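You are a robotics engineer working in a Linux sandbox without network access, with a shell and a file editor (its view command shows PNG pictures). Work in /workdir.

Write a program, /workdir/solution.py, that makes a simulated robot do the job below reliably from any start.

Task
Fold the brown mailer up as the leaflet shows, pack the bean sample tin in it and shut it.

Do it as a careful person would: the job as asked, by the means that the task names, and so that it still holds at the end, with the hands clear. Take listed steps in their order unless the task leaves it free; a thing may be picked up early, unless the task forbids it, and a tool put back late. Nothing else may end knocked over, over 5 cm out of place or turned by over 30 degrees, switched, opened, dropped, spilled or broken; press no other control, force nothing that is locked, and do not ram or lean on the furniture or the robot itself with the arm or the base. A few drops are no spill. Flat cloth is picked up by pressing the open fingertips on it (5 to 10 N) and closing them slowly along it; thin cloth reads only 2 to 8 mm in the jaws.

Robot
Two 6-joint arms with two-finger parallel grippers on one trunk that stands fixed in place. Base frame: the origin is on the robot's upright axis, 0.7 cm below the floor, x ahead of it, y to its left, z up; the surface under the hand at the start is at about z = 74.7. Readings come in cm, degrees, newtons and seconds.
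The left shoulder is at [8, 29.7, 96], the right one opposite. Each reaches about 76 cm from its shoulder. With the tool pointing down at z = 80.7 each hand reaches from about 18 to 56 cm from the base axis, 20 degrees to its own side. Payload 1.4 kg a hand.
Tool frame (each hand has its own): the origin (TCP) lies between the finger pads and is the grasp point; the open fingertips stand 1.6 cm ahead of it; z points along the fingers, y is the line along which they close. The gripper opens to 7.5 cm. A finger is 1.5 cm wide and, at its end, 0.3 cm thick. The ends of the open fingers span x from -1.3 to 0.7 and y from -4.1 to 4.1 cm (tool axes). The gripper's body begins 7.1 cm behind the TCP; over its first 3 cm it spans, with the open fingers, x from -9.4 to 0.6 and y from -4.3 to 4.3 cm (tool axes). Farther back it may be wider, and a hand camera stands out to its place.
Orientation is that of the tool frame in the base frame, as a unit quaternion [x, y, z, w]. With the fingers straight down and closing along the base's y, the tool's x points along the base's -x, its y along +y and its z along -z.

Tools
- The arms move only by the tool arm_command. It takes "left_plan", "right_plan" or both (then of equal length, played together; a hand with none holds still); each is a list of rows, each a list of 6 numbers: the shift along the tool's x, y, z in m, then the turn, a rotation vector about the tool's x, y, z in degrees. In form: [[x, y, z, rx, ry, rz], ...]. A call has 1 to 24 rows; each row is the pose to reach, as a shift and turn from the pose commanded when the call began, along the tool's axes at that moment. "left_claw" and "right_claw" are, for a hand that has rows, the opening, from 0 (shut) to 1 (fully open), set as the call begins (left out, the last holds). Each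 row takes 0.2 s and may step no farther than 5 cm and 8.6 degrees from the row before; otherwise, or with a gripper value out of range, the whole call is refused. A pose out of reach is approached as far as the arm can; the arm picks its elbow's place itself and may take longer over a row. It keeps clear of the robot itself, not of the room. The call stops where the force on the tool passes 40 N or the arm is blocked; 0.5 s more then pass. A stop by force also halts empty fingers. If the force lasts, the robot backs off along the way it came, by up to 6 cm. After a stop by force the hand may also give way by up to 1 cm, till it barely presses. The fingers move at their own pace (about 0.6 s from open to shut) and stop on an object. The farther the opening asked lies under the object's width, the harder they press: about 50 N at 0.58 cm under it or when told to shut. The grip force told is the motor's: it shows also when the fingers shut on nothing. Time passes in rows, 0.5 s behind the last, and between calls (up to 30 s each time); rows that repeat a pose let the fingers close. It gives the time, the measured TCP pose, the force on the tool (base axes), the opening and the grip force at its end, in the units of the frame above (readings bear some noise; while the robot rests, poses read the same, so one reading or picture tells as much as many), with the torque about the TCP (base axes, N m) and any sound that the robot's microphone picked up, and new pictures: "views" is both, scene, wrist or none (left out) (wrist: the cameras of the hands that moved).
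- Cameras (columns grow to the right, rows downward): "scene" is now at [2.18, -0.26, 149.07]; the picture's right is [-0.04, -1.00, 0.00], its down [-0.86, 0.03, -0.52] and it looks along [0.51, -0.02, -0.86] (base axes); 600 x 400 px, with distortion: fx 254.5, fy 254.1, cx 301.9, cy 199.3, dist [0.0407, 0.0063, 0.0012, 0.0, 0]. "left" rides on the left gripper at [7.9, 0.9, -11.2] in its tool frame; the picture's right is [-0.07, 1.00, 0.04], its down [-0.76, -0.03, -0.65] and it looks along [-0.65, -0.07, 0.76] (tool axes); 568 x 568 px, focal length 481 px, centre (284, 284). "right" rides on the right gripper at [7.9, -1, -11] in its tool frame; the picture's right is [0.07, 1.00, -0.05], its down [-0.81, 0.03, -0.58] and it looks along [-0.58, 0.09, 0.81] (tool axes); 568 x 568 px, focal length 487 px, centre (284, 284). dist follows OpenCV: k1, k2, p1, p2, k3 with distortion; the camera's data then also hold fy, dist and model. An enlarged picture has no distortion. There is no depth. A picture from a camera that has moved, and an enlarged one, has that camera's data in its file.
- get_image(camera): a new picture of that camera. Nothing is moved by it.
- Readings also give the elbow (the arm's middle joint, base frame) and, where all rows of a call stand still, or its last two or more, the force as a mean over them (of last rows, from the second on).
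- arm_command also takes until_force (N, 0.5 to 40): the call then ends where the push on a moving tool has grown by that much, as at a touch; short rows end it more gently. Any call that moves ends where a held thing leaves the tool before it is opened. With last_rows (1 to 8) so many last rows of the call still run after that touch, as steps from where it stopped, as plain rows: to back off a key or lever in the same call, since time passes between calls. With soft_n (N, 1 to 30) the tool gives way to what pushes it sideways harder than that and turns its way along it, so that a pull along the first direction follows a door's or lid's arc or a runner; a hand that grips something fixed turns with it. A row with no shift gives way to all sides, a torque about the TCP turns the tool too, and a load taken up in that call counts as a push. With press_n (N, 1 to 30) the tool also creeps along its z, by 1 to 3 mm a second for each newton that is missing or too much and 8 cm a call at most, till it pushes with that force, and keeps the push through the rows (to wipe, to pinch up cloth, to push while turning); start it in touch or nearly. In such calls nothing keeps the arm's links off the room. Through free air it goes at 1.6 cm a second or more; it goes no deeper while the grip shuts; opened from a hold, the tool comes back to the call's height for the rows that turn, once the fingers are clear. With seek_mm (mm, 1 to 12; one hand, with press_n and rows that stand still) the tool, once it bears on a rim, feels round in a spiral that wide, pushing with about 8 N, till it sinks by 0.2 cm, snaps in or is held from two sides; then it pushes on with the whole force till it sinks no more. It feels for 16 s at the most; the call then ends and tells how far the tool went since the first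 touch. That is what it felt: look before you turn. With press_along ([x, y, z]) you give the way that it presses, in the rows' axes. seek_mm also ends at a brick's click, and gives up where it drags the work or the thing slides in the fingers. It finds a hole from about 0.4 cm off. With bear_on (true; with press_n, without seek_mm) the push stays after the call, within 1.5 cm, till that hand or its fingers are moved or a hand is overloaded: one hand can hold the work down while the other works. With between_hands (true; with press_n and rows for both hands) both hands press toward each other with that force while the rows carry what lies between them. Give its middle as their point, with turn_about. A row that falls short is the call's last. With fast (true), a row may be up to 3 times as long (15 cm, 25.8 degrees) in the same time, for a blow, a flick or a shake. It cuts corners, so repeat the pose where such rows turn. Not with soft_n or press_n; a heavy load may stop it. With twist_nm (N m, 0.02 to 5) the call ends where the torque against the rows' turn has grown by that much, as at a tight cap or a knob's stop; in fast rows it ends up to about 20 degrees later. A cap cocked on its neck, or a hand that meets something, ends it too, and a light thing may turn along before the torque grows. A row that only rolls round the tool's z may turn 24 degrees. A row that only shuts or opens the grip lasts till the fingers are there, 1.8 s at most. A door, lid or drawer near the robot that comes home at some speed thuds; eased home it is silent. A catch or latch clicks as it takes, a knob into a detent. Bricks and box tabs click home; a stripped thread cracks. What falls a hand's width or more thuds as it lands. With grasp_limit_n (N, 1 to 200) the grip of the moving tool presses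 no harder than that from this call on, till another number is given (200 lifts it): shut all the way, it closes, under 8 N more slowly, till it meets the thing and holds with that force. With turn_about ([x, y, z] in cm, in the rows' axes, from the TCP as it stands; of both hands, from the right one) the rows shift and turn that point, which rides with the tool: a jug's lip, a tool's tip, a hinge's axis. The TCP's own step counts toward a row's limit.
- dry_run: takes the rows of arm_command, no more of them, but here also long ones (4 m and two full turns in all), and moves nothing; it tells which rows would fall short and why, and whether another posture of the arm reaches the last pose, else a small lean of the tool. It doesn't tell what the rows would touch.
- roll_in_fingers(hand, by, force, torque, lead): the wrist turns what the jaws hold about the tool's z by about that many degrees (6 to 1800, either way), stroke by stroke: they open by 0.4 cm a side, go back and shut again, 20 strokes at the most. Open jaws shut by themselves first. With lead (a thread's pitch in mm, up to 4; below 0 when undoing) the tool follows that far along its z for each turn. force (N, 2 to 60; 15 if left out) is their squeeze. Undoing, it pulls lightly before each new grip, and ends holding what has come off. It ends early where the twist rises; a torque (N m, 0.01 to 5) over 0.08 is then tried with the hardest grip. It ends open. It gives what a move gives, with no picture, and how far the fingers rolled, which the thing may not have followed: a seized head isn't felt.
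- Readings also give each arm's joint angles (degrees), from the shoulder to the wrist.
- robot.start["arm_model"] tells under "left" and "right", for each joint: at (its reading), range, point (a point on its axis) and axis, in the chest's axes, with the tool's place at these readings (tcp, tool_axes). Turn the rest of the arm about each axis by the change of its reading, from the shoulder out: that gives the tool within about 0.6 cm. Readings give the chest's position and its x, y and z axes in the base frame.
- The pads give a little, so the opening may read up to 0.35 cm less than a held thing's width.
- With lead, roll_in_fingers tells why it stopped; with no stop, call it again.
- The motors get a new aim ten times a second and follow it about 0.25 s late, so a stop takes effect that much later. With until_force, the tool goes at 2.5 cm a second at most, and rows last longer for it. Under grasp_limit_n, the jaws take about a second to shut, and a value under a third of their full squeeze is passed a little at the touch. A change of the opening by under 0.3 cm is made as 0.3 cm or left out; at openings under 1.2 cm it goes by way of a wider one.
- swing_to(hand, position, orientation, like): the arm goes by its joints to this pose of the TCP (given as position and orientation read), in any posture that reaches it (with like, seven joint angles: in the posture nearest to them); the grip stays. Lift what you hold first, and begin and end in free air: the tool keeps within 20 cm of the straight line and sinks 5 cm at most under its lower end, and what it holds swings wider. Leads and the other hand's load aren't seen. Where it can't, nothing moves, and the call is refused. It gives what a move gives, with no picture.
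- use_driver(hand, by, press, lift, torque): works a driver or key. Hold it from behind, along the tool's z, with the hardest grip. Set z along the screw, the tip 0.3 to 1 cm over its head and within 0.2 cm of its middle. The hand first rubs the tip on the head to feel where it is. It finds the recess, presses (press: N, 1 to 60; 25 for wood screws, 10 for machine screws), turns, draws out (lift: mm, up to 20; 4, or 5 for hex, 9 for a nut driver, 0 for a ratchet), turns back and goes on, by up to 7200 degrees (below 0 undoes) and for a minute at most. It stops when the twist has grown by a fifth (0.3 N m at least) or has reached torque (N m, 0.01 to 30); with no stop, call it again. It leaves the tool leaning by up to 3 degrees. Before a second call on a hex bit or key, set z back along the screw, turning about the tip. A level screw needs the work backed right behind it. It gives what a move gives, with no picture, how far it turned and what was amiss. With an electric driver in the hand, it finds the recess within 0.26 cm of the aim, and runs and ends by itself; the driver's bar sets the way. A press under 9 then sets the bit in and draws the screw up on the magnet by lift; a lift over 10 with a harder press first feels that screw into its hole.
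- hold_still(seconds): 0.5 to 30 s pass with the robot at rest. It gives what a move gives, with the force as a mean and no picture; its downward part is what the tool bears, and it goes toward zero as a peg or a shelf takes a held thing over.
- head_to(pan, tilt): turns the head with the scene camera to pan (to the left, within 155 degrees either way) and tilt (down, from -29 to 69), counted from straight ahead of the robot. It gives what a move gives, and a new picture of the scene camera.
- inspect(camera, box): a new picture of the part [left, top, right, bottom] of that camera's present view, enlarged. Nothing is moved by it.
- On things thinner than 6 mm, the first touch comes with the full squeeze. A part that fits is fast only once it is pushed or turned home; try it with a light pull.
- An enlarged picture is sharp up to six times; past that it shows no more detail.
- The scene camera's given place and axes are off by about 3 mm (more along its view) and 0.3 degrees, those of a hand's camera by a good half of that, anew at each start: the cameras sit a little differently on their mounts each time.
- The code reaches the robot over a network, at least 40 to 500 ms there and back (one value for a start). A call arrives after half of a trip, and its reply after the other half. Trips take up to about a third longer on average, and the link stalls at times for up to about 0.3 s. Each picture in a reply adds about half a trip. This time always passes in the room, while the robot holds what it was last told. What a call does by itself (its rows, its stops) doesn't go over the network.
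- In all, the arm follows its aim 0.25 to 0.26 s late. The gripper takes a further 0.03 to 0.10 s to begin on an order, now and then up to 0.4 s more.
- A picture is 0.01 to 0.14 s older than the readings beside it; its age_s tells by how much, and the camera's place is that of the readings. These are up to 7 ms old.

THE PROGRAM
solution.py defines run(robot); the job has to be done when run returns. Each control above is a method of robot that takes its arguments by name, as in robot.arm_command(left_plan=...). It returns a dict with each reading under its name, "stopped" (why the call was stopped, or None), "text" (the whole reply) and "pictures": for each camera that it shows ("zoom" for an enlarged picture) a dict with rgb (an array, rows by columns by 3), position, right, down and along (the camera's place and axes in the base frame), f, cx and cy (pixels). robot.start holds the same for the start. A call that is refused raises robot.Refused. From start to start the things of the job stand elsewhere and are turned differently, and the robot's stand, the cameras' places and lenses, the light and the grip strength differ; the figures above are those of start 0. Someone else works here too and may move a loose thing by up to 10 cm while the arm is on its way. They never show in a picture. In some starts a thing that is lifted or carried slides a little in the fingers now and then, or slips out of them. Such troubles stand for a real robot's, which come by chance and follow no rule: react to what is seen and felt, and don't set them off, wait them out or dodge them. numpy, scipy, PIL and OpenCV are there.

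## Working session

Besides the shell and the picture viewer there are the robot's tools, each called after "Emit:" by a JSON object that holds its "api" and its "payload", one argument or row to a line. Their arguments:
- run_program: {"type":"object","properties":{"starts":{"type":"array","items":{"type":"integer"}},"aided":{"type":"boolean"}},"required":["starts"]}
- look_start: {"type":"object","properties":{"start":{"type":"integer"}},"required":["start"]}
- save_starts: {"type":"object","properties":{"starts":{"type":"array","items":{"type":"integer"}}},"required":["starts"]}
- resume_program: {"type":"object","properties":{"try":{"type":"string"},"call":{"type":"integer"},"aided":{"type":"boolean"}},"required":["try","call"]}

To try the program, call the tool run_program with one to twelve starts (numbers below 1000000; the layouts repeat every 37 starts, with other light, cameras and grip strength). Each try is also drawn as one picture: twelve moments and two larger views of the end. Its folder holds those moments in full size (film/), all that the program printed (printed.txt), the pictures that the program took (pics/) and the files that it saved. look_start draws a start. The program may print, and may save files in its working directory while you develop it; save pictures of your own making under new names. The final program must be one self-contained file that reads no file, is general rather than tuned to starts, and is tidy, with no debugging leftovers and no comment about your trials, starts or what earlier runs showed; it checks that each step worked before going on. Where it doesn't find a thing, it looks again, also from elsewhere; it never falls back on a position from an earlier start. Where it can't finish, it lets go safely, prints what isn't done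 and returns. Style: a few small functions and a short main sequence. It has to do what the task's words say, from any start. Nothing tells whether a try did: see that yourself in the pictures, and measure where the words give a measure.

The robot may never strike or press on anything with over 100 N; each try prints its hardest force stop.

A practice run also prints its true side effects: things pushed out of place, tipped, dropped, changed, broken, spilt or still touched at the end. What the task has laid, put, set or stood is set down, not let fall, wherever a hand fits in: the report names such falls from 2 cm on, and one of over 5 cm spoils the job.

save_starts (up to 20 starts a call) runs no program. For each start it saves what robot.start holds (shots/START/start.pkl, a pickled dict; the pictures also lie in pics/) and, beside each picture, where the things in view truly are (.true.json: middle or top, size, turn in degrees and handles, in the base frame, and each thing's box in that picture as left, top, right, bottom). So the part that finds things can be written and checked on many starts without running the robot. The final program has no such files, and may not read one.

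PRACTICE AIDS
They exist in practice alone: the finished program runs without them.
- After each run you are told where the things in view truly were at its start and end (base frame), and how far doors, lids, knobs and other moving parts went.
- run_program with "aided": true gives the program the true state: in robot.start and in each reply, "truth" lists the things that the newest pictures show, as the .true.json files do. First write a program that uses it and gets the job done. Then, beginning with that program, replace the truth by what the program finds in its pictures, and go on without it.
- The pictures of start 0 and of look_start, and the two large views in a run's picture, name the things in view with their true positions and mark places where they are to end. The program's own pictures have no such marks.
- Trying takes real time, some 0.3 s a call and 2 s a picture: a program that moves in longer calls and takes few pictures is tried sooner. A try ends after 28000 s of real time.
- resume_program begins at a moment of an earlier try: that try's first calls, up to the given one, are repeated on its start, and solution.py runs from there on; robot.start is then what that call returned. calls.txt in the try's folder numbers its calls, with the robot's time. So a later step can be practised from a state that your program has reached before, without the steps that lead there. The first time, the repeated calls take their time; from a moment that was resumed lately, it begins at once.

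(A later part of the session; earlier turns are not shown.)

```bash
cd /workdir && T=1 VI=1 ./ft 107 18 'hold the ears' | head -90
```

```text
## 418 hold the ears 1452s
 423 notch l tip [-5 5.6 7.6] err [.7 .1 1.6] m25 front=92 back=48 LbackE=105 
 424 notch l tip [-4.9 2.2 5.8] err [.8 -1.8 -.1] m24 back=76 
 425 notch l tip [-5.1 .5 5] err [.5 -2 -.7] m24 back=91 LbackE=101 
 426 notch l tip [-5.3 .5 4.8] err [.4 -.8 -.3] m23 back=92 LbackE=97 
 427 notch l tip [-5.5 -.3 4.3] err [-.2 .1 -.1] m22 back=88 LbackE=94 
 428 notch l tip [-5.5 -.2 4.2] err [-.2 .1 -.2] m22 
 429 notch l tip [-5.6 0 4.4] err [-.2 .3 0] m22 
 430 notch l tip [-5.6 -.3 4] err [-.2 0 -.5] m22 
 433 alone l tip [-5.4 -.4 4.2] err [0 -.1 -.2] m22 back=87 
 LOOK 13 moved [0 0 -.2] | vision 894 [0 0 -0] RbackE 98/89 LfrontE 90/95
 plan lid [.1 .1 0 0] [(30, 60, -120), (30, 60, -120), (30, 60, -120), (30, 60, -120)]
 441 ~ x[0 .1 -.2] r tip [1 7.4 18.3] err [0 -.1 .3] m60 LbackE=97 LfrontE=95 
 442 ~ x[-.3 -.1 -.4] r tip [1.3 9.7 17.8] err [.3 .2 .1] m65 lid=-11 LbackE=98 LfrontE=96 
 443 ~ x[-.2 .1 -.2] r tip [.9 11.3 16.8] err [-.1 -.2 -.2] m69 lid=-20 LbackE=98 LfrontE=96 
 444 ~ x[-.2 .2 -.1] r tip [1 11.5 16.9] err [0 -.1 -.1] m69 lid=-20 LbackE=98 LfrontE=96 
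 444 top r tip [1 11.5 16.9] err [0 -.1 -.1] m69 lid=-20 LbackE=98 LfrontE=96 
 LOOK 14 moved [-.1 0 .4] lid=-7 | vision 945 [.1 0 -.4] RbackE 98/89 LfrontE 90/96
## 448 roll 1633s
 452 ~ x[-.1 0 -0] r tip [19.1 -2 4.3] err [.1 0 0] m41 Router=46 
 453 ~ x[0 -.2 -.3] r tip [17.8 -1.8 5.6] err [-.1 .2 .3] m42 Router=53 
 454 ~ x[.2 .1 -.3] r tip [16.4 -2.3 6.3] err [-.2 -.3 .1] m43 Router=63 
 455 ~ x[.4 .1 -.5] r tip [15.1 -2 7.1] err [-.2 0 .2] m43 Router=73 
 456 ~ x[.5 .3 -.7] r tip [13.8 -2.2 7.4] err [-.1 -.2 .1] m43 Router=81 
 457 ~ x[.6 .4 -.8] r tip [12.2 -2.1 7.5] err [-.2 -.1 .1] m43 Router=90 
 458 ~ x[.8 .3 -.9] r tip [12.2 -1.9 7.5] err [-.2 .1 .1] m43 Router=90 
 458 up r tip [12.2 -1.9 7.5] err [-.2 .1 .1] m43 Router=90 
 459 push r tip [11.4 -2.2 7.5] err [-.3 -.2 .1] m43 Rtop=12 Rinner=9 
 460 push r tip [10.7 -2.2 7.2] err [-.5 -.2 -0] m43 Rtop=27 Rinner=12 
 461 push r tip [10 -2.2 6.6] err [-.5 -.2 -.1] m44 Rtop=52 
 462 push r tip [9.9 -2.1 5.9] err [-.3 -.1 -.2] m47 Rtop=68 
 463 ~ x[.5 0 0] r tip [10.5 -2.2 5.7] err [-.5 -.2 -.3] m49 Router=86 Rtop=82 
 464 ~ x[.8 0 0] r tip [11.7 -2.4 5.8] err [-.4 -.4 -0] m49 Router=81 Rtop=85 
 465 ~ x[1.9 0 0] r tip [12.1 -2.3 5.7] err [-1.2 -.3 .4] m48 Router=76 Rtop=88 Rinner=9 
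 466 ~ x[2.7 0 0] r tip [13.6 -2.4 5.3] err [-.9 -.4 .6] m47 Router=62 Rtop=102 Rinner=5 RbackE=86 
 466 out r tip [13.6 -2.4 5.3] err [-.9 -.4 .6] m47 Router=62 Rtop=102 Rinner=5 RbackE=86 
 467 creased r tip [16.8 -2.2 6.3] err [0 -.2 -.2] m47 Router=51 Rtop=54 Rinner=2 
 469 ~ x[-.1 0 0] r tip [16.2 -1.5 6.4] err [.1 -.5 -.3] m45 
 470 ~ x[.2 0 0] r tip [12.7 -1.6 6.4] err [-.4 -.6 -.1] m44 Router=71 Rtop=58 
 471 ~ x[.8 0 0] r tip [10 -1.3 6.6] err [-.7 -.3 .5] m45 Router=82 Rtop=64 
 472 push r tip [8.9 -1.1 6.5] err [-.1 -.1 .3] m47 Router=90 Rtop=61 RbackE=90 
 473 push r tip [8.5 -1 6.1] err [-.1 0 -.1] m53 Rtop=69 Rinner=11 
 474 push r tip [8.3 -1 5.8] err [0 0 0] m61 Rtop=73 Rinner=20 
 475 push r tip [8.4 -.8 3.4] err [-.8 -.3 -.1] m69 back=85 Rinner=55 
 476 around r tip [8.9 1.7 1.6] err [-.9 -.8 -.2] m51 front=91 Rtop=85 Rinner=62 
 477 shut .87 r tip [10.3 2.2 1.8] err [-.2 -.3 -0] m50 MOVED [0 .3 0 1.1] Rtop=69 Rinner=111 RfrontE=90 LfrontE=100 
 479 cycle 1.06 91.3 85.2 89.9 69.5 109.1 clicks 0
 481 cycle 1.18 91.3 85.2 89.8 69.8 107.0 clicks 0
 483 cycle .84 91.3 85.0 90.0 69.9 110.2 clicks 0
 485 cycle 1.10 91.4 84.6 89.9 69.5 109.0 clicks 0
 487 cycle 1.18 91.3 84.6 89.7 70.2 107.8 clicks 0
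 489 cycle 1.03 91.3 84.6 89.9 69.5 109.2 clicks 0
 491 cycle 1.03 91.3 84.6 89.9 69.5 108.7 clicks 0
 493 cycle 1.10 91.4 84.8 89.9 69.6 109.0 clicks 0
 496 off 3.00 91.4 84.9 89.8 69.5 108.3 clicks 0
 LOOK 15 moved [.1 .3 1.4] front=68 back=73 Router=68 Rtop=42 Rinner=55 RfrontE=83 LbackE=94 LfrontE=92 | vision 1044 [-.1 0 -.4] front 56/68 Router 58/68 Rtop 1/42 Rinne
## 502 lock the right wall 1806s
## 502 hold the ears 1806s
## 502 hold the front 1806s
 506 around r tip [6.8 -8.1 2.7] err [0 0 -0] m48 front=54 Router=51 
 507 pinched .23 r tip [6.2 -6.8 3.5] err [-.6 .7 .6] m50 MOVED [.6 .5 .3 .2] tilt 2 front=70 back=70 
 508 upright r tip [6.2 -6 3.3] err [-.6 .7 .3] m59 MOVED [.6 .5 0 .2] front=88 
 LOOK 16 moved [.6 .5 .2] | vision 683 [.1 0 0] Router 58/51 Rtop 1/43 Rinner 90/55 RbackE 97/88 RfrontE 100/85 LbackE 100/94
 513 notch l tip [-5.3 2.6 5.9] err [.3 -.9 -0] m24 front=92 back=78 RfrontE=88 LbackE=97 
 514 notch l tip [-5.4 1.3 5.2] err [.2 -1.4 -.5] m24 back=90 
 515 notch l tip [-5.4 1.2 5] err [.2 -.8 -.5] m24 back=92 
 516 notch l tip [-5.4 1.3 4.9] err [.2 0 -.1] m23 
 517 notch l tip [-5.4 -.3 4.3] err [-.1 0 -.2] m22 back=90 
 518 notch l tip [-5.4 -.2 4.1] err [-.1 .1 -.3] m22 
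 519 notch l tip [-5.4 0 4.4] err [-.1 .3 -0] m22 
 520 notch l tip [-5.4 -.3 4.1] err [-.1 0 -.3] m22 
 523 alone l tip [-5.1 -.3 4.3] err [.2 0 -.2] m22 back=88 Router=45 LfrontE=95 
 LOOK 17 moved [-.1 .1 .1] | vision 835 [.1 -.1 -.1] Router 52/45 Rtop 1/44 Rinner 91/55 RbackE 98/88 RfrontE 100/88
## 526 roll 1944s
 529 ~ x[-.1 -.1 -.1] r tip [15.5 -1.9 5.3] err [.1 .1 .2] m44 
 530 ~ x[-.1 -.2 -.3] r tip [14.4 -1.9 5.7] err [0 .1 .2] m45 
 531 ~ x[.1 -.1 -.5] r tip [13.2 -2.1 5.9] err [-.2 -.1 .2] m46 Router=50 Rtop=46 
 532 ~ x[.3 0 -.5] r tip [12.2 -2.1 5.9] err [-.2 -.1 0] m46 Router=59 Rtop=46 
 533 ~ x[.3 .1 -.5] r tip [11.2 -2.1 5.8] err [-.1 -.1 0] m46 Router=69 Rtop=46 
 534 ~ x[.3 .2 -.5] r tip [10.2 -2.1 5.5] err [0 -.1 -.1] m46 Router=82 Rtop=46 
 535 ~ x[.3 .2 -.3] r tip [10.2 -2 5.5] err [0 0 -.1] m46 Router=81 Rtop=46 
 535 up r tip [10.2 -2 5.5] err [0 0 -.1] m46 Router=81 Rtop=46 
 536 push r tip [10 -2.2 5] err [-.2 -.2 -.1] m46 Router=84 Rinner=68 
 537 push r tip [9.9 -2.2 4.6] err [-.4 -.2 -.1] m47 back=87 Rinner=75 
 538 push r tip [9.7 -2.3 4.1] err [-.8 -.3 .1] m47 Rinner=82 
 539 push r tip [10 -2.5 3.5] err [-1.2 -.5 -.1] m49 Rtop=51 Rinner=89 
 540 ~ x[1.1 0 0] r tip [10.5 -2.5 3.3] err [-1.9 -.5 -.3] m51 Router=88 Rtop=45 Rinner=107 
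 541 ~ x[2.2 0 0] r tip [10.6 -2.6 3.2] err [-2.8 -.6 -.2] m50 Router=88 Rinner=104 
Trying to lock the right wall: the right hand strayed from its way
 LOOK 18 moved [-.2 -.1 .3] front=56 back=73 Router=49 Rtop=48 Rinner=58 LbackE=94 LfrontE=92 | vision 1036 [.1 0 -.3] Rtop 12/48 Rinner 91/58 RbackE 120/89 RfrontE 100/9
```

```bash
cd /workdir && for r in 103 107; do for d in runs/${r}_start*; do echo "== $d $(grep -E 'alone' $d/full.txt | head -1 | sed 's/  */ /g' | cut -c12-110)"; grep -E ' cycle | off ' $d/full.txt | awk '{ if ($2=="off") {print "     n=" n " first: " f "  last: " l; n=0} else {n++; s=$3" "$4" "$5" "$7" "$8" c"$10; if (n==1) f=s; l=s} }'; done; done
```

```text
== runs/103_start1 
== runs/103_start10 
== runs/103_start11 l tip [-5.6 -0.3 4.3] err [ 0.3 0.1 -0.1] m27 
     n=1 first: 1.00 91.2 87.5 89.4 91.0 c2  last: 1.00 91.2 87.5 89.4 91.0 c2
== runs/103_start14 l tip [-5.9 -0.4 4.3] err [ 0.2 -0. -0.2] m23 back=86 
     n=3 first: 1.08 91.2 84.4 69.4 109.2 c0  last: 0.95 91.2 87.5 90.8 89.6 c2
== runs/103_start15 l tip [-5.8 -0.4 3.9] err [ 0.1 0. -0.5] m24 back=87 
     n=1 first: 1.06 91.2 87.6 90.1 90.3 c2  last: 1.06 91.2 87.6 90.1 90.3 c2
== runs/103_start16 l tip [-5.5 -0.2 4.3] err [ 0.3 0.1 -0.1] m33 
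     n=1 first: 1.01 91.2 87.5 92.2 87.7 c2  last: 1.01 91.2 87.5 92.2 87.7 c2
     n=4 first: 1.09 89.9 87.8 68.9 109.4 c2  last: 1.09 89.8 88.7 90.1 89.4 c4
== runs/103_start19 l tip [-5.3 -0.3 4.2] err [ 0.1 0.1 -0.2] m20 back=89 
== runs/103_start2 l tip [-5.7 -0.3 4.2] err [ 0.2 0.1 -0.2] m41 
     n=1 first: 1.06 91.2 87.5 90.1 89.2 c2  last: 1.06 91.2 87.5 90.1 89.2 c2
== runs/103_start5 l tip [-5.1 -0.4 4.3] err [ 0.2 -0.1 -0.2] m22 LbackE=96 LfrontE=95 
     n=5 first: 1.07 91.2 87.1 69.4 109.3 c0  last: 1.12 91.2 87.2 90.7 88.6 c2
     n=1 first: 1.07 89.9 88.7 90.7 88.6 c4  last: 1.07 89.9 88.7 90.7 88.6 c4
== runs/103_start6 
== runs/103_start7 l tip [-5.3 -0.4 4.4] err [ 0.4 -0. -0. ] m16 back=87 LfrontE=94 
     n=1 first: 1.05 91.2 87.5 91.0 88.4 c2  last: 1.05 91.2 87.5 91.0 88.4 c2
     n=1 first: 1.01 89.7 88.9 91.2 88.5 c4  last: 1.01 89.7 88.9 91.2 88.5 c4
== runs/103_start9 l tip [-5.2 -0.4 4.1] err [ 0.1 -0.1 -0.3] m21 back=86 
     n=4 first: 1.06 91.2 84.5 69.7 108.9 c0  last: 1.10 91.2 87.5 90.2 90.0 c2
== runs/107_start0 l tip [-5.7 -0.2 4.2] err [ 0. 0.2 -0.2] m28 
     n=1 first: 1.09 91.2 87.6 91.2 88.1 c2  last: 1.09 91.2 87.6 91.2 88.1 c2
     n=1 first: 0.97 89.7 88.7 92.0 87.8 c4  last: 0.97 89.7 88.7 92.0 87.8 c4
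== runs/107_start1 
== runs/107_start10 l tip [-5.8 -0.3 4.1] err [ 0. 0. -0.4] m35 back=87 
     n=1 first: 1.02 91.2 87.5 90.7 89.1 c2  last: 1.02 91.2 87.5 90.7 89.1 c2
     n=1 first: 0.96 89.9 88.8 91.5 88.8 c4  last: 0.96 89.9 88.8 91.5 88.8 c4
== runs/107_start12 l tip [-5.3 -0.2 4.3] err [ 0.2 0.1 -0.1] m17 LfrontE=94 
     n=1 first: 1.05 91.2 87.3 92.2 87.1 c2  last: 1.05 91.2 87.3 92.2 87.1 c2
     n=1 first: 1.05 89.7 88.9 91.0 88.4 c4  last: 1.05 89.7 88.9 91.0 88.4 c4
== runs/107_start16 l tip [-5.6 -0.3 4.1] err [ 0.2 0.1 -0.3] m32 back=88 
     n=1 first: 1.04 91.2 87.5 91.1 88.3 c2  last: 1.04 91.2 87.5 91.1 88.3 c2
     n=1 first: 1.06 89.9 88.8 90.8 88.5 c4  last: 1.06 89.9 88.8 90.8 88.5 c4
== runs/107_start17 l tip [-6.1 -0.3 4.4] err [0.5 0. 0. ] m23 back=86 
     n=1 first: 1.00 91.2 87.5 90.5 89.4 c2  last: 1.00 91.2 87.5 90.5 89.4 c2
     n=3 first: 1.52 89.6 87.2 72.0 100.9 c2  last: 1.04 89.2 88.4 91.5 88.9 c4
== runs/107_start18 l tip [-5.4 -0.4 4.2] err [ 0. -0.1 -0.2] m22 back=87 
     n=8 first: 1.06 91.3 85.2 69.5 109.1 c0  last: 1.10 91.4 84.8 69.6 109.0 c0
== runs/107_start19 l tip [-5.1 -0.3 4.2] err [ 0.3 -0. -0.2] m22 back=87 
     n=1 first: 0.99 91.2 87.5 91.3 89.0 c2  last: 0.99 91.2 87.5 91.3 89.0 c2
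     n=1 first: 1.06 89.9 88.8 90.0 89.3 c4  last: 1.06 89.9 88.8 90.0 89.3 c4
== runs/107_start2 l tip [-5.4 -0.4 4.2] err [ 0.4 -0. -0.2] m39 back=88 LfrontE=93 
     n=8 first: 1.12 91.4 85.4 69.5 109.0 c0  last: 1.16 91.2 85.1 69.1 108.6 c0
== runs/107_start4 l tip [-5.6 -0.5 4.6] err [ 0.3 -0.2 0.1] m23 
     n=1 first: 1.06 91.2 87.2 91.5 87.8 c2  last: 1.06 91.2 87.2 91.5 87.8 c2
     n=1 first: 1.02 89.9 88.8 90.6 89.5 c4  last: 1.02 89.9 88.8 90.6 89.5 c4
== runs/107_start6 l tip [-5. -0. 4.3] err [ 0.5 0.3 -0.1] m22 LfrontE=97 
     n=1 first: 1.05 91.2 90.3 91.7 87.7 c2  last: 1.05 91.2 90.3 91.7 87.7 c2
     n=1 first: 1.02 89.8 90.1 90.8 88.7 c4  last: 1.02 89.8 90.1 90.8 88.7 c4
== runs/107_start8 l tip [-5.3 -0.4 4.3] err [ 0.1 -0.1 -0.1] m19 back=87 LfrontE=96 
     n=8 first: 1.20 91.4 83.6 69.7 106.3 c0  last: 1.32 91.4 83.8 70.0 106.4 c0
     n=2 first: 0.84 91.2 88.6 73.9 106.3 c0  last: 1.04 91.2 88.7 90.2 90.2 c2
     n=1 first: 1.04 89.2 88.8 91.3 88.1 c4  last: 1.04 89.2 88.8 91.3 88.1 c4
```

```bash
cd /workdir && VI=1 W=200 ./ft 107 2 'hold the ears' | head -60
```

```text
## 479 hold the ears 1561s
 483 notch l tip [-5.3 4.2 6.6] err [.6 -.9 .7] m39 front=92 back=65 LbackE=100 
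 484 notch l tip [-5.5 2.7 5.8] err [.5 -1.1 -.2] m39 back=79 
 485 notch l tip [-5.7 1.3 5] err [.3 -1.2 -.7] m39 back=92 LbackE=95 
 486 notch l tip [-5.7 1.4 4.9] err [.2 .2 -.2] m39 
 487 notch l tip [-5.8 -.3 4.2] err [0 0 -.2] m39 back=88 
 488 notch l tip [-5.8 -.2 4.2] err [0 .1 -.2] m39 
 489 notch l tip [-5.9 -.2 4.3] err [-.1 .2 -.1] m39 
 490 notch l tip [-5.8 -.3 4.2] err [.1 0 -.2] m39 
 493 alone l tip [-5.4 -.4 4.2] err [.4 0 -.2] m39 back=88 LfrontE=93 
 LOOK 17 moved [0 0 .4] | vision 880 [0 0 -.4] RbackE 98/89
 plan lid [.2 .1 0 0] [(30, 60, -120), (30, 60, -120), (30, 60, -120), (30, 60, -120)]
 504 top r tip [1.1 11.7 16.7] err [.1 -.1 -.2] m61 lid=-22 LbackE=98 
 LOOK 18 moved [0 0 .4] lid=-9 | vision 934 [0 0 -.4] RbackE 98/89 LbackE 94/99 LfrontE 90/95
## 508 roll 1723s
 518 up r tip [12.3 -2.1 7.5] err [-.1 -.1 .1] m39 Router=90 Rtop=4 
 519 push r tip [11.4 -2.2 7.6] err [-.3 -.2 .2] m39 Rtop=13 Rinner=10 
 520 push r tip [10.6 -2.1 7.5] err [-.5 -.1 .2] m41 Rtop=25 
 521 push r tip [9.9 -2.2 6.7] err [-.6 -.2 0] m43 Rtop=48 
 522 push r tip [9.7 -2.2 6] err [-.5 -.2 -.1] m47 Rtop=67 
Trying to lock the right wall: the right hand strayed from its way
 LOOK 19 moved [-.1 0 -0] front=54 back=72 Router=23 Rinner=2 RbackE=83 LbackE=92 LfrontE=90 | vision 1068 [0 0 -.2] RbackE 98/83
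## 533 lock the right wall 1797s
## 533 right outer 1797s
## 533 hold the front 1797s
 537 around l tip [-6.8 -8.2 2.7] err [-.1 -.1 0] m25 
 538 pinched .23 l tip [-6.6 -6.7 3.4] err [.2 .8 .5] m27 MOVED [.9 -.2 .1 -.1] tilt 1 front=69 back=69 
 539 upright l tip [-6.8 -5.9 3.2] err [0 .7 .2] m47 MOVED [.9 -.1 0 .1] front=88 
 LOOK 20 moved [.9 -.1 .1] | vision 703 [.1 .1 -.6] RbackE 98/83
 lifting [-.8 .3 -.6] 4.0887928827738
 543 under r tip [17.3 -1.9 5.5] err [-.1 .1 .1] m44 MOVED [.5 .1 2.2 .4] tilt 11 front=80 Louter=6 
 545 lowered r tip [17.3 -2.5 5.4] err [-.1 0 .1] m44 front=89 Louter=1 
 552 top r tip [7.4 -2 7.7] err [.2 0 -0] m53 front=82 Router=78 Rtop=87 RbackE=111 
 LOOK 21 moved [-.2 0 .1] Router=31 Rtop=68 RbackE=89 | vision 717 [.1 .1 -.4] RbackE 98/89
## 556 right outer 1932s
 lifting [-.8 .3 -.6] 4.0989460517981335
 558 under r tip [17.2 -1.9 5.4] err [0 .1 .1] m44 MOVED [.8 .1 2.1 .1] tilt 11 Louter=6 
 560 lowered r tip [16.8 -3.2 5.7] err [-.2 -.1 .3] m44 MOVED [-.6 -.1 0 -.3] front=88 Louter=1 
 567 top r tip [7.3 -1.8 7.6] err [.2 .2 .1] m53 MOVED [-.6 -.1 -.1 -.3] front=82 Router=82 Rtop=85 RbackE=116 
 LOOK 22 moved [-.6 -.1 -.3] Router=33 Rtop=68 RbackE=89 | vision 718 [.1 .1 -.5] RbackE 98/89
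## 571 hold the ears 2020s
## 571 hold the front 2020s
 LOOK 23 moved [.6 0 1.8] front=54 | vision 1003 [.1 0 -.3] RbackE 98/89
## 577 turn the mailer to face the robot 2062s
 drag [41 10 74.5 -90] [-21 0 .3] [0 0 .3] 16
 LOOK 24 moved [.6 -.2 .8] | vision 1051 [-.1 .1 -.1] RbackE 98/89
 598 around r tip [6.7 -8.2 2.9] err [-.1 -.1 .2] m58 
 599 pinched .23 r tip [6.1 -7 3.5] err [-.6 .5 .7] m59 MOVED [.6 .2 .1 .1] tilt 1 front=71 
 600 upright r tip [6 -6.4 3.4] err [-.8 .2 .4] m58 MOVED [.6 .2 -.1 .1] front=88 
 LOOK 25 moved [.6 .2 .1] | vision 620 [.1 -.1 -.1] RbackE 98/89
 605 notch l tip [-5.7 2.9 5.9] err [.3 -1.1 -.1] m40 front=92 back=76 LbackE=96 
 606 notch l tip [-5.7 2.1 5.5] err [.3 -.9 -.3] m40 back=84 
 607 notch l tip [-5.8 1.2 4.9] err [.2 -.9 -.6] m40 back=92 
 608 notch l tip [-5.8 1.3 4.9] err [.2 .1 -.2] m40 
 609 notch l tip [-5.8 -.3 4.2] err [.1 0 -.2] m40 back=88 
 610 notch l tip [-5.8 -.3 4.2] err [0 .1 -.2] m40 
 611 notch l tip [-5.9 -.2 4.3] err [-.1 .2 -.1] m40 
 612 notch l tip [-5.8 -.4 4.2] err [0 0 -.3] m40 
 615 alone l tip [-5.8 -.4 4.2] err [.1 0 -.2] m40 
 LOOK 26 moved [-.1 .1 .1] | vision 854 [.1 0 -.1] RbackE 98/89
```

```bash
cd /workdir; T=1 VI=1 W=200 ./ft 107 2 '522 push' 'LOOK 19'; T=1 VI=1 W=220 ./ft 107 2 'LOOK 26' | tail -32
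```

```text
 522 push r tip [9.7 -2.2 6] err [-.5 -.2 -.1] m47 Rtop=67 
 523 ~ x[.3 0 0] r tip [10.7 -2.4 5.6] err [-.4 -.4 -.4] m51 Router=85 Rtop=82 Rinner=13 
 524 ~ x[.5 0 0] r tip [11.9 -2.4 5.7] err [-.1 -.4 -.1] m49 Router=75 Rtop=88 
 525 ~ x[-.4 0 0] r tip [14.3 -2.3 5] err [1 -.3 -.3] m48 Router=53 Rtop=105 Rinner=6 RbackE=86 
 526 ~ x[-1.5 0 0] r tip [17.8 -3.6 1.6] err [3.3 -1.6 -3.2] m46 Router=4 Rtop=124 RbackE=83 LfrontE=96 
Trying to lock the right wall: the right hand strayed from its way
 LOOK 19 moved [-.1 0 -0] front=54 back=72 Router=23 Rinner=2 RbackE=83 LbackE=92 LfrontE=90 | vision 1068 [0 0 -.2] RbackE 98/83
 LOOK 26 moved [-.1 .1 .1] | vision 854 [.1 0 -.1] RbackE 98/89
## 618 roll 2225s
 623 ~ x[0 0 0] r tip [17.4 -1.3 5.4] err [0 -.3 -.1] m39 
 624 ~ x[.1 0 0] r tip [12.3 -1.2 6.1] err [-.2 -.2 .1] m41 Router=62 Rtop=81 
 625 ~ x[.3 0 0] r tip [10.2 -1.1 5.8] err [-.1 -.1 .4] m43 Router=76 Rtop=81 
 626 push r tip [9.1 -1.1 6.1] err [.1 -.1 -.1] m47 Router=90 
 627 push r tip [8.6 -1.2 5.9] err [0 -.2 -.3] m56 Rtop=72 Rinner=10 
 628 push r tip [8.5 -1.3 5.8] err [.2 -.3 0] m68 Rinner=18 
 629 push r tip [9.1 -1.4 2.9] err [-.1 -.9 -.6] m59 front=91 back=86 Rtop=98 Rinner=37 
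 630 around r tip [9 1.3 1.6] err [-.8 -1.2 -.2] m55 Rinner=48 
 631 shut .86 r tip [10.4 2.1 2] err [-.1 -.4 .2] m55 MOVED [.2 .3 .1 1.9] tilt 1 Rtop=70 Rinner=110 RfrontE=90 LfrontE=96 
 633 cycle 1.12 91.4 85.4 89.9 69.5 109.0 clicks 0
 635 cycle 1.12 91.3 85.4 89.8 69.9 108.0 clicks 0
 637 cycle 1.06 91.3 85.4 89.9 69.6 108.7 clicks 0
 639 cycle 1.16 91.3 85.4 89.9 69.5 107.2 clicks 0
 641 cycle 1.16 91.3 85.2 89.8 70.0 108.6 clicks 0
 643 cycle 1.06 91.3 85.2 89.9 69.6 108.9 clicks 0
 645 cycle .86 91.1 84.8 90.1 68.2 111.8 clicks 0
 647 cycle 1.16 91.2 85.1 90.4 69.1 108.6 clicks 0
 650 off 3.00 91.4 85.4 51.8 57.6 57.8 clicks 0
 LOOK 27 moved [.2 .4 2] front=58 back=72 Router=47 Rtop=54 Rinner=54 RbackE=86 LbackE=92 LfrontE=90 | vision 1029 [.2 -.1 .3] lid -3/-8 Rtop 68/54 Rinner 35/54 RbackE 98/86 RfrontE 96/90
```

```bash
cd /workdir && cat m4_wision.py; T=1 VI=1 W=200 ./ft 107 8 'creased' 'lock the left' | grep -v notch | head -70
```

```text
NAMES = list(PANELS)
CHAINS = [('back', 'lid', -1.4), ('lid', 'tuck', -2), *((side + a, side + b, k) for side in ('right ', 'left ') for a, b, k in
                                                        (('outer', 'inner', -1.6), ('outer', 'top', -1.4), ('top', 'inner', -1.1)))]
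SPRING = {'front': -38, 'back': -18, 'lid': -50, 'tuck': -30, 'outer': -40, 'top': -30, 'inner': -55}


def make_rim_pieces():
    """The ends of short pieces of all panels' rims, and the panel that each belongs to."""
    rims = [rim_points(panel.corners) for panel in PANELS.values()]
    return (np.concatenate([np.stack([rim, np.roll(rim, -1, 0)], 1) for rim in rims]),
            np.repeat(range(len(rims)), list(map(len, rims))))


RIM_PIECES, RIM_OWNERS = make_rim_pieces()


def in_sight(points, eye, R, t):
    """Which points no panel hides from the eye, with the panels turned by R and shifted by t."""
    points, eye = (points - t[:, None]) @ R, (eye - t[:, None]) @ R
    share = points[..., 2:] - CARD / 2
    share /= points[..., 2:] - eye[..., 2:]
    cells = np.int32(np.clip(points[..., :2] + share * (eye - points)[..., :2] + 40, 0, 79) * 25)
    hit = BLANK_MAP[cells[..., 1], cells[..., 0]] == np.arange(len(R))[:, None] + 1
    return ~(hit & (share[..., 0] > .005)).any(0)


def chroma(pic):
    light = np.log(blur(pic['rgb'], .8) + 2)
    return light[..., :1] - light[..., 1:]


def learn_palette(pic, blank):
    """The hues of the flat blank and of the table round it."""
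    distance, hues = blank_distance(blank.local(PLAN)), chroma({'rgb': from_above(pic, blank.place[2])})
    return np.median(hues[distance < -1], 0), np.median(hues[abs(distance - 2) < 1], 0)


def likeness(pic, palette, arms):
    """A function that tells, in cm2, how well a mailer's outline and edges agree with this picture, around the arms."""
    free = np.ones(pic['rgb'].shape[:2], np.float32)
    for *centre, radius in arms:
        depth = (centre - pic['position']) @ pic['along']
        cv2.circle(free, np.int32(project(pic, np.array(centre))), int((radius + .8) * pic['f'] / depth), 0, -1)
    light = np.log(blur(pic['rgb'][..., 0], .8) + 6)
    card = np.float32(np.clip(5 * ((chroma(pic) - palette[1]) / (palette[0] - palette[1])).min(-1) - 2.5, -1, 1)) * free
    inside = signed_distance((blur(card, 1) > -.3) & (free > 0)) < -4
    down, across = np.gradient(light) * inside
    edges = np.sqrt([blur((cos(a) * down - sin(a) * across) ** 2, 1) for a in range(0, 180, 30)])
    edges = np.tanh((edges - [blur(edge, 5) for edge in edges] - np.median(edges[:, inside])).clip(0) / EDGE_STRENGTH)
    edges = ((edges - EDGE_PENALTY) * inside).reshape(6, -1)
    shade, brown = light[::3, ::3], card[::3, ::3] > 0

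    def score(mailer):
        R, t = mailer.frames()
        eye = mailer.local(pic['position'])
        ends = RIM_PIECES @ R[RIM_OWNERS].transpose(0, 2, 1) + t[RIM_OWNERS, None]
        skin = CARD / 2 * R[RIM_OWNERS, :, 2]
        a, b, *faces = np.int32(16 * project(pic, mailer.world(np.array([*ends.swapaxes(0, 1), ends[:, 0] + skin,
                                                                          ends[:, 0] - skin]))))
        panels, lines = np.zeros((2, *card.shape), np.uint8)
        nearness = np.bincount(RIM_OWNERS, ends[:, 0] @ (eye + 150 * Z)) / np.bincount(RIM_OWNERS)
        for k, face in product(nearness.argsort().tolist(), faces):
            cv2.fillPoly(panels, [face[RIM_OWNERS == k]], k + 1, shift=4)
        outline = cv2.mean(card, panels)[0] * cv2.countNonZero(panels) - 9 * card[::3, ::3][(panels[::3, ::3] == 1) & ~brown].sum()
        count, total, squares = (np.bincount(panels[::3, ::3][brown], shade[brown] ** n)[1:] for n in range(3))
        patchiness = 9 * (squares - total ** 2 / np.maximum(count, 1)).sum()
        slopes, seen = np.round(atan(*(b - a).T[::-1]) / 30) % 6, in_sight(ends.mean(1), eye, R, t)
        for k in range(6):
            cv2.polylines(lines, np.stack([a, b], 1)[seen & (slopes == k)], False, k + 1, 2, shift=4)
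        drawn = np.flatnonzero(lines > 0)
        pixels = outline - PATCH * patchiness + EDGE_WEIGHT * edges[lines.flat[drawn] - 1, drawn].sum()
        return pixels * (85 / pic['f']) ** 2 + 3 * ends[..., 2].clip(max=0).sum()
    return score


EDGE_STRENGTH, EDGE_WEIGHT, EDGE_PENALTY, DOUBT, PATCH, STILL = .02, 2, .1, 1., 1., 1.


def fit_mailer(score, guess, before, loose):
    """The mailer that scores best, by its place and its loose creases: as guessed, as before, sprung back or near these."""
    def changed(x):
        return Mailer(guess.place + [x[0] / 6, x[1] / 6, 0, x[2] / 2],
                      {**guess.folds, **{name: guess.folds[name] + by for name, by in zip(loose, x[3:])}})

    def merit(x):
        mailer = changed(x)
        if not -30 < min(mailer.folds.values()) <= max(mailer.folds.values()) < 120:
            return -np.inf
        surprise = np.min([abs(x), abs(x - undone) + 2, abs(x - sprung) + 2], 0)
        return score(mailer) - DOUBT * np.log1p(surprise / 4) @ (1 + STILL * (abs(undone) + abs(sprung) < 5))

    def climb(x, stages):
        best = merit(x)
        for step, count, some in stages:
            for way in some:
                best, x = max([(best, x)] + [(merit(x + k * step * way), x + k * step * way)
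                                             for k in range(-count, count + 1) if k], key=lambda pair: pair[0])
        return best, x
    ways = list(np.eye(3 + len(loose)))
    ways += [ways[3 + loose.index(a)] + k * ways[3 + loose.index(b)] for a, b, k in CHAINS if a in loose and b in loose]
    undone = np.r_[NIL, [before[name] - guess.folds[name] for name in loose]]
    sprung = np.r_[NIL, [SPRING.get(name.split()[-1], 0) * (guess.folds[name] == 90) for name in loose]]
    starts = [climb(x, [(9, 6, ways[:3])] * 3 + [(2, 3, ways[:3])] * 2)[1]
              for x in [0 * undone] + [x for x in (undone, sprung) if norm(x) > 8]]
    starts += [0 * undone] * int(norm(starts[0]) > 3)
    stages = [(4, 3, ways[3:]), (2, 2, ways), (5, 20, ways[3:]), (2, 3, ways), (4, 5, ways[3:]), (2, 2, ways)]
    _, x = max((climb(x, stages) for x in starts), key=lambda pair: pair[0])
    return changed(climb(x, [(1, 2, ways), (.5, 1, ways)] * 2)[1])
 460 creased r tip [15.8 -2 6.5] err [-.3 0 .1] m40 Router=56 Rtop=46 Rinner=10 
 462 ~ x[-.1 0 0] r tip [15.1 -1.4 5.9] err [.1 -.4 -.3] m39 back=86 Router=60 
 463 ~ x[.1 0 0] r tip [12.1 -1.2 5.7] err [-.2 -.2 .1] m37 back=86 Router=77 Rtop=57 
 464 ~ x[.5 0 0] r tip [9.8 -1.2 5.3] err [-.5 -.2 .4] m37 back=86 Router=90 Rtop=62 
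 465 push r tip [8.9 -1 6.1] err [-.1 0 -.1] m39 back=86 Router=90 Rtop=60 LbackE=99 
 466 push r tip [8.5 -1.3 5.9] err [-.1 -.3 -.3] m44 Rtop=67 Rinner=17 
 467 push r tip [8.4 -1.3 5.4] err [.1 -.3 -.4] m52 Rtop=70 Rinner=28 
 468 push r tip [8.4 -1 3.1] err [-.8 -.5 -.4] m59 back=85 Rinner=59 
 469 around r tip [8.8 1.4 1.7] err [-1 -1.1 -.1] m42 Rtop=73 Rinner=73 
 470 shut .88 r tip [10.3 2.2 1.9] err [-.2 -.3 .1] m41 MOVED [.1 .3 0 1.1] Rtop=69 Rinner=111 RfrontE=90 LfrontE=103 
 472 cycle 1.20 91.4 83.6 89.8 69.7 106.3 clicks 0
 >> stopped in row 3 (right hand): the held thing left the tool; the commanded pose is now the measured one
 475 cycle 1.08 91.3 83.6 89.8 69.7 108.4 clicks 0
 477 cycle 1.04 91.4 83.7 89.9 69.6 109.0 clicks 0
 479 cycle 1.36 91.3 83.7 89.6 71.2 103.3 clicks 0
 481 cycle 1.12 91.3 83.7 89.7 70.1 108.0 clicks 0
 483 cycle 1.12 91.4 83.6 89.9 69.4 109.3 clicks 0
 485 cycle 1.04 91.3 83.7 89.9 69.5 108.2 clicks 0
 487 cycle 1.32 91.4 83.8 89.6 70.0 106.4 clicks 0
 490 off 2.96 91.5 84.2 56.4 46.1 65.9 clicks 0
 SWING left [-1.6 -.5 .2 .4 .1 -2.1]
 SWING right [-1.9 -1.4 -.5 1.5 -2.1 -1.4]
 LOOK 16 moved [.1 .4 .8] front=76 back=77 Router=57 Rtop=43 Rinner=63 LbackE=95 LfrontE=92 | vision 1036 [0 0 .2] front 56/76 Router 50/57 Rtop 65/43 Rinner 36/63 RbackE 97/88
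## 498 lock the right wall 1892s
## 498 hold the ears 1892s
## 498 hold the front 1892s
 502 around r tip [6.9 -8 2.8] err [.1 .1 .1] m40 front=54 back=73 Router=50 
 503 pinched .24 r tip [6.2 -6.7 3.5] err [-.5 .8 .7] m42 MOVED [.8 .4 .2 .1] tilt 1 front=70 back=70 
 504 upright r tip [6.2 -6.1 3.3] err [-.6 .6 .3] m60 MOVED [.7 .3 0 -.2] front=88 
 LOOK 17 moved [.7 .3 -.2] | vision 684 [.1 0 .2] Rtop 65/43 Rinner 36/63 RbackE 97/88
 519 alone l tip [-5.2 .1 4.3] err [.2 .5 -.1] m19 MOVED [.6 .2 0 1.1] Router=42 LbackE=98 
 LOOK 18 moved [.6 .2 1.1] front=91 LfrontE=98 | vision 837 [.1 .1 .1] Rtop 65/43 Rinner 42/63 RbackE 98/88 RfrontE 97/91
## 522 roll 2037s
 >> the left forearm leant on something, up to 6 N
 >> the left forearm leant on something, up to 6 N
 526 ~ x[0 0 0] r tip [14.7 -1.2 4.7] err [0 -.2 -.1] m45 front=92 back=89 Router=45 LbackE=109 LfrontE=106 
 >> the left forearm leant on something, up to 4 N
 527 ~ x[.3 0 0] r tip [11.4 -1.2 4.4] err [-.4 -.2 .5] m44 front=92 back=89 Router=54 Rtop=49 Rinner=70 LbackE=109 LfrontE=106 
 528 ~ x[.2 0 0] r tip [10.4 -1.1 4.3] err [.1 -.1 1.1] m45 front=92 back=89 Router=57 Rinner=73 RbackE=98 RfrontE=99 LbackE=109 LfrontE=106 
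 >> the left forearm leant on something, up to 7 N
 529 push r tip [9.2 -1.5 5.2] err [.2 -.5 -1] m46 MOVED [-.3 0 .1 -1.1] front=92 back=89 Router=84 Rinner=66 RfrontE=107 LbackE=110 LfrontE=107 
 530 push r tip [8.7 -1.7 5] err [.2 -.7 -1.2] m51 MOVED [-.3 0 .1 -1.1] 
 531 push r tip [8.4 -2 4.7] err [.2 -1 -1.1] m58 MOVED [-.3 0 0 -1.1] Rinner=71 RfrontE=93 
 532 push r tip [8.6 -1.6 2.7] err [-.6 -1.1 -.8] m65 MOVED [-.3 0 0 -.9] Rinner=87 
 >> stopped in row 4 (right hand): the held thing left the tool; the commanded pose is now the measured one
 534 around r tip [9.1 1.2 1.8] err [-.7 -1.3 -0] m48 Router=87 Rtop=54 Rinner=92 RfrontE=90 
 535 shut .88 r tip [10.6 1.9 1.9] err [.1 -.6 .1] m47 Router=90 Rtop=66 Rinner=114 
 537 cycle .84 91.2 88.6 90.2 73.9 106.3 clicks 0
 >> heard: click, click
 539 cycle 1.04 91.2 88.7 90.3 90.2 90.2 clicks 2
 543 off 3.04 91.2 88.7 89.6 90.8 88.6 clicks 2
 >> the left forearm leant on something, up to 5 N
 SWING left [-1.8 0 -.4 .3 -.7 -2]
 SWING right [-1.3 -.8 -.8 1.6 -1.4 -1.4]
 LOOK 19 moved [-.1 0 .7] front=91 Rtop=91 Rinner=89 LbackE=95 LfrontE=92 | vision 904 [.1 0 -.2] 
## 551 lock the left wall 2134s
 611 creased l tip [-16.7 -1.8 6.6] err [.1 .2 .1] m33 Louter=51 Ltop=57 Linner=2 
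 613 ~ x[0 0 0] l tip [-16.2 -1.3 6.4] err [0 -.3 -.3] m32 
 614 ~ x[-.2 0 0] l tip [-12.9 -1.6 6.2] err [.2 -.6 -.3] m31 Louter=70 Ltop=62 
 615 ~ x[-.8 0 0] l tip [-10 -1.2 6.6] err [.7 -.2 .5] m30 Louter=81 Ltop=66 
 616 push l tip [-9 -.9 6.4] err [0 .1 .2] m32 Louter=90 Ltop=64 LbackE=90 
 617 push l tip [-8.5 -1 5.9] err [.1 0 -.2] m37 Ltop=79 
 618 push l tip [-8.3 -2.1 4.7] err [-.1 -1.1 -1.1] m46 Ltop=98 Linner=7 
 619 push l tip [-8.5 -1.3 3] err [.7 -.8 -.5] m54 Linner=31 
 620 around l tip [-8.9 1.1 1.4] err [.9 -1.4 -.4] m38 Linner=49 
 621 shut 1.20 l tip [-10.2 1.5 1.6] err [.3 -1 -.2] m37 Ltop=69 Linner=107 LfrontE=91 
 >> heard: click, click
 623 cycle 1.04 89.2 88.8 90.3 91.3 88.1 clicks 4
 627 off 2.96 89.3 ?88.9 89.6 91.4 88.0 clicks 4
 LOOK 23 moved [.2 -.2 -.9] Ltop=91 Linner=88 | vision 786 [-.1 0 .2] Lwing -5/-0
```

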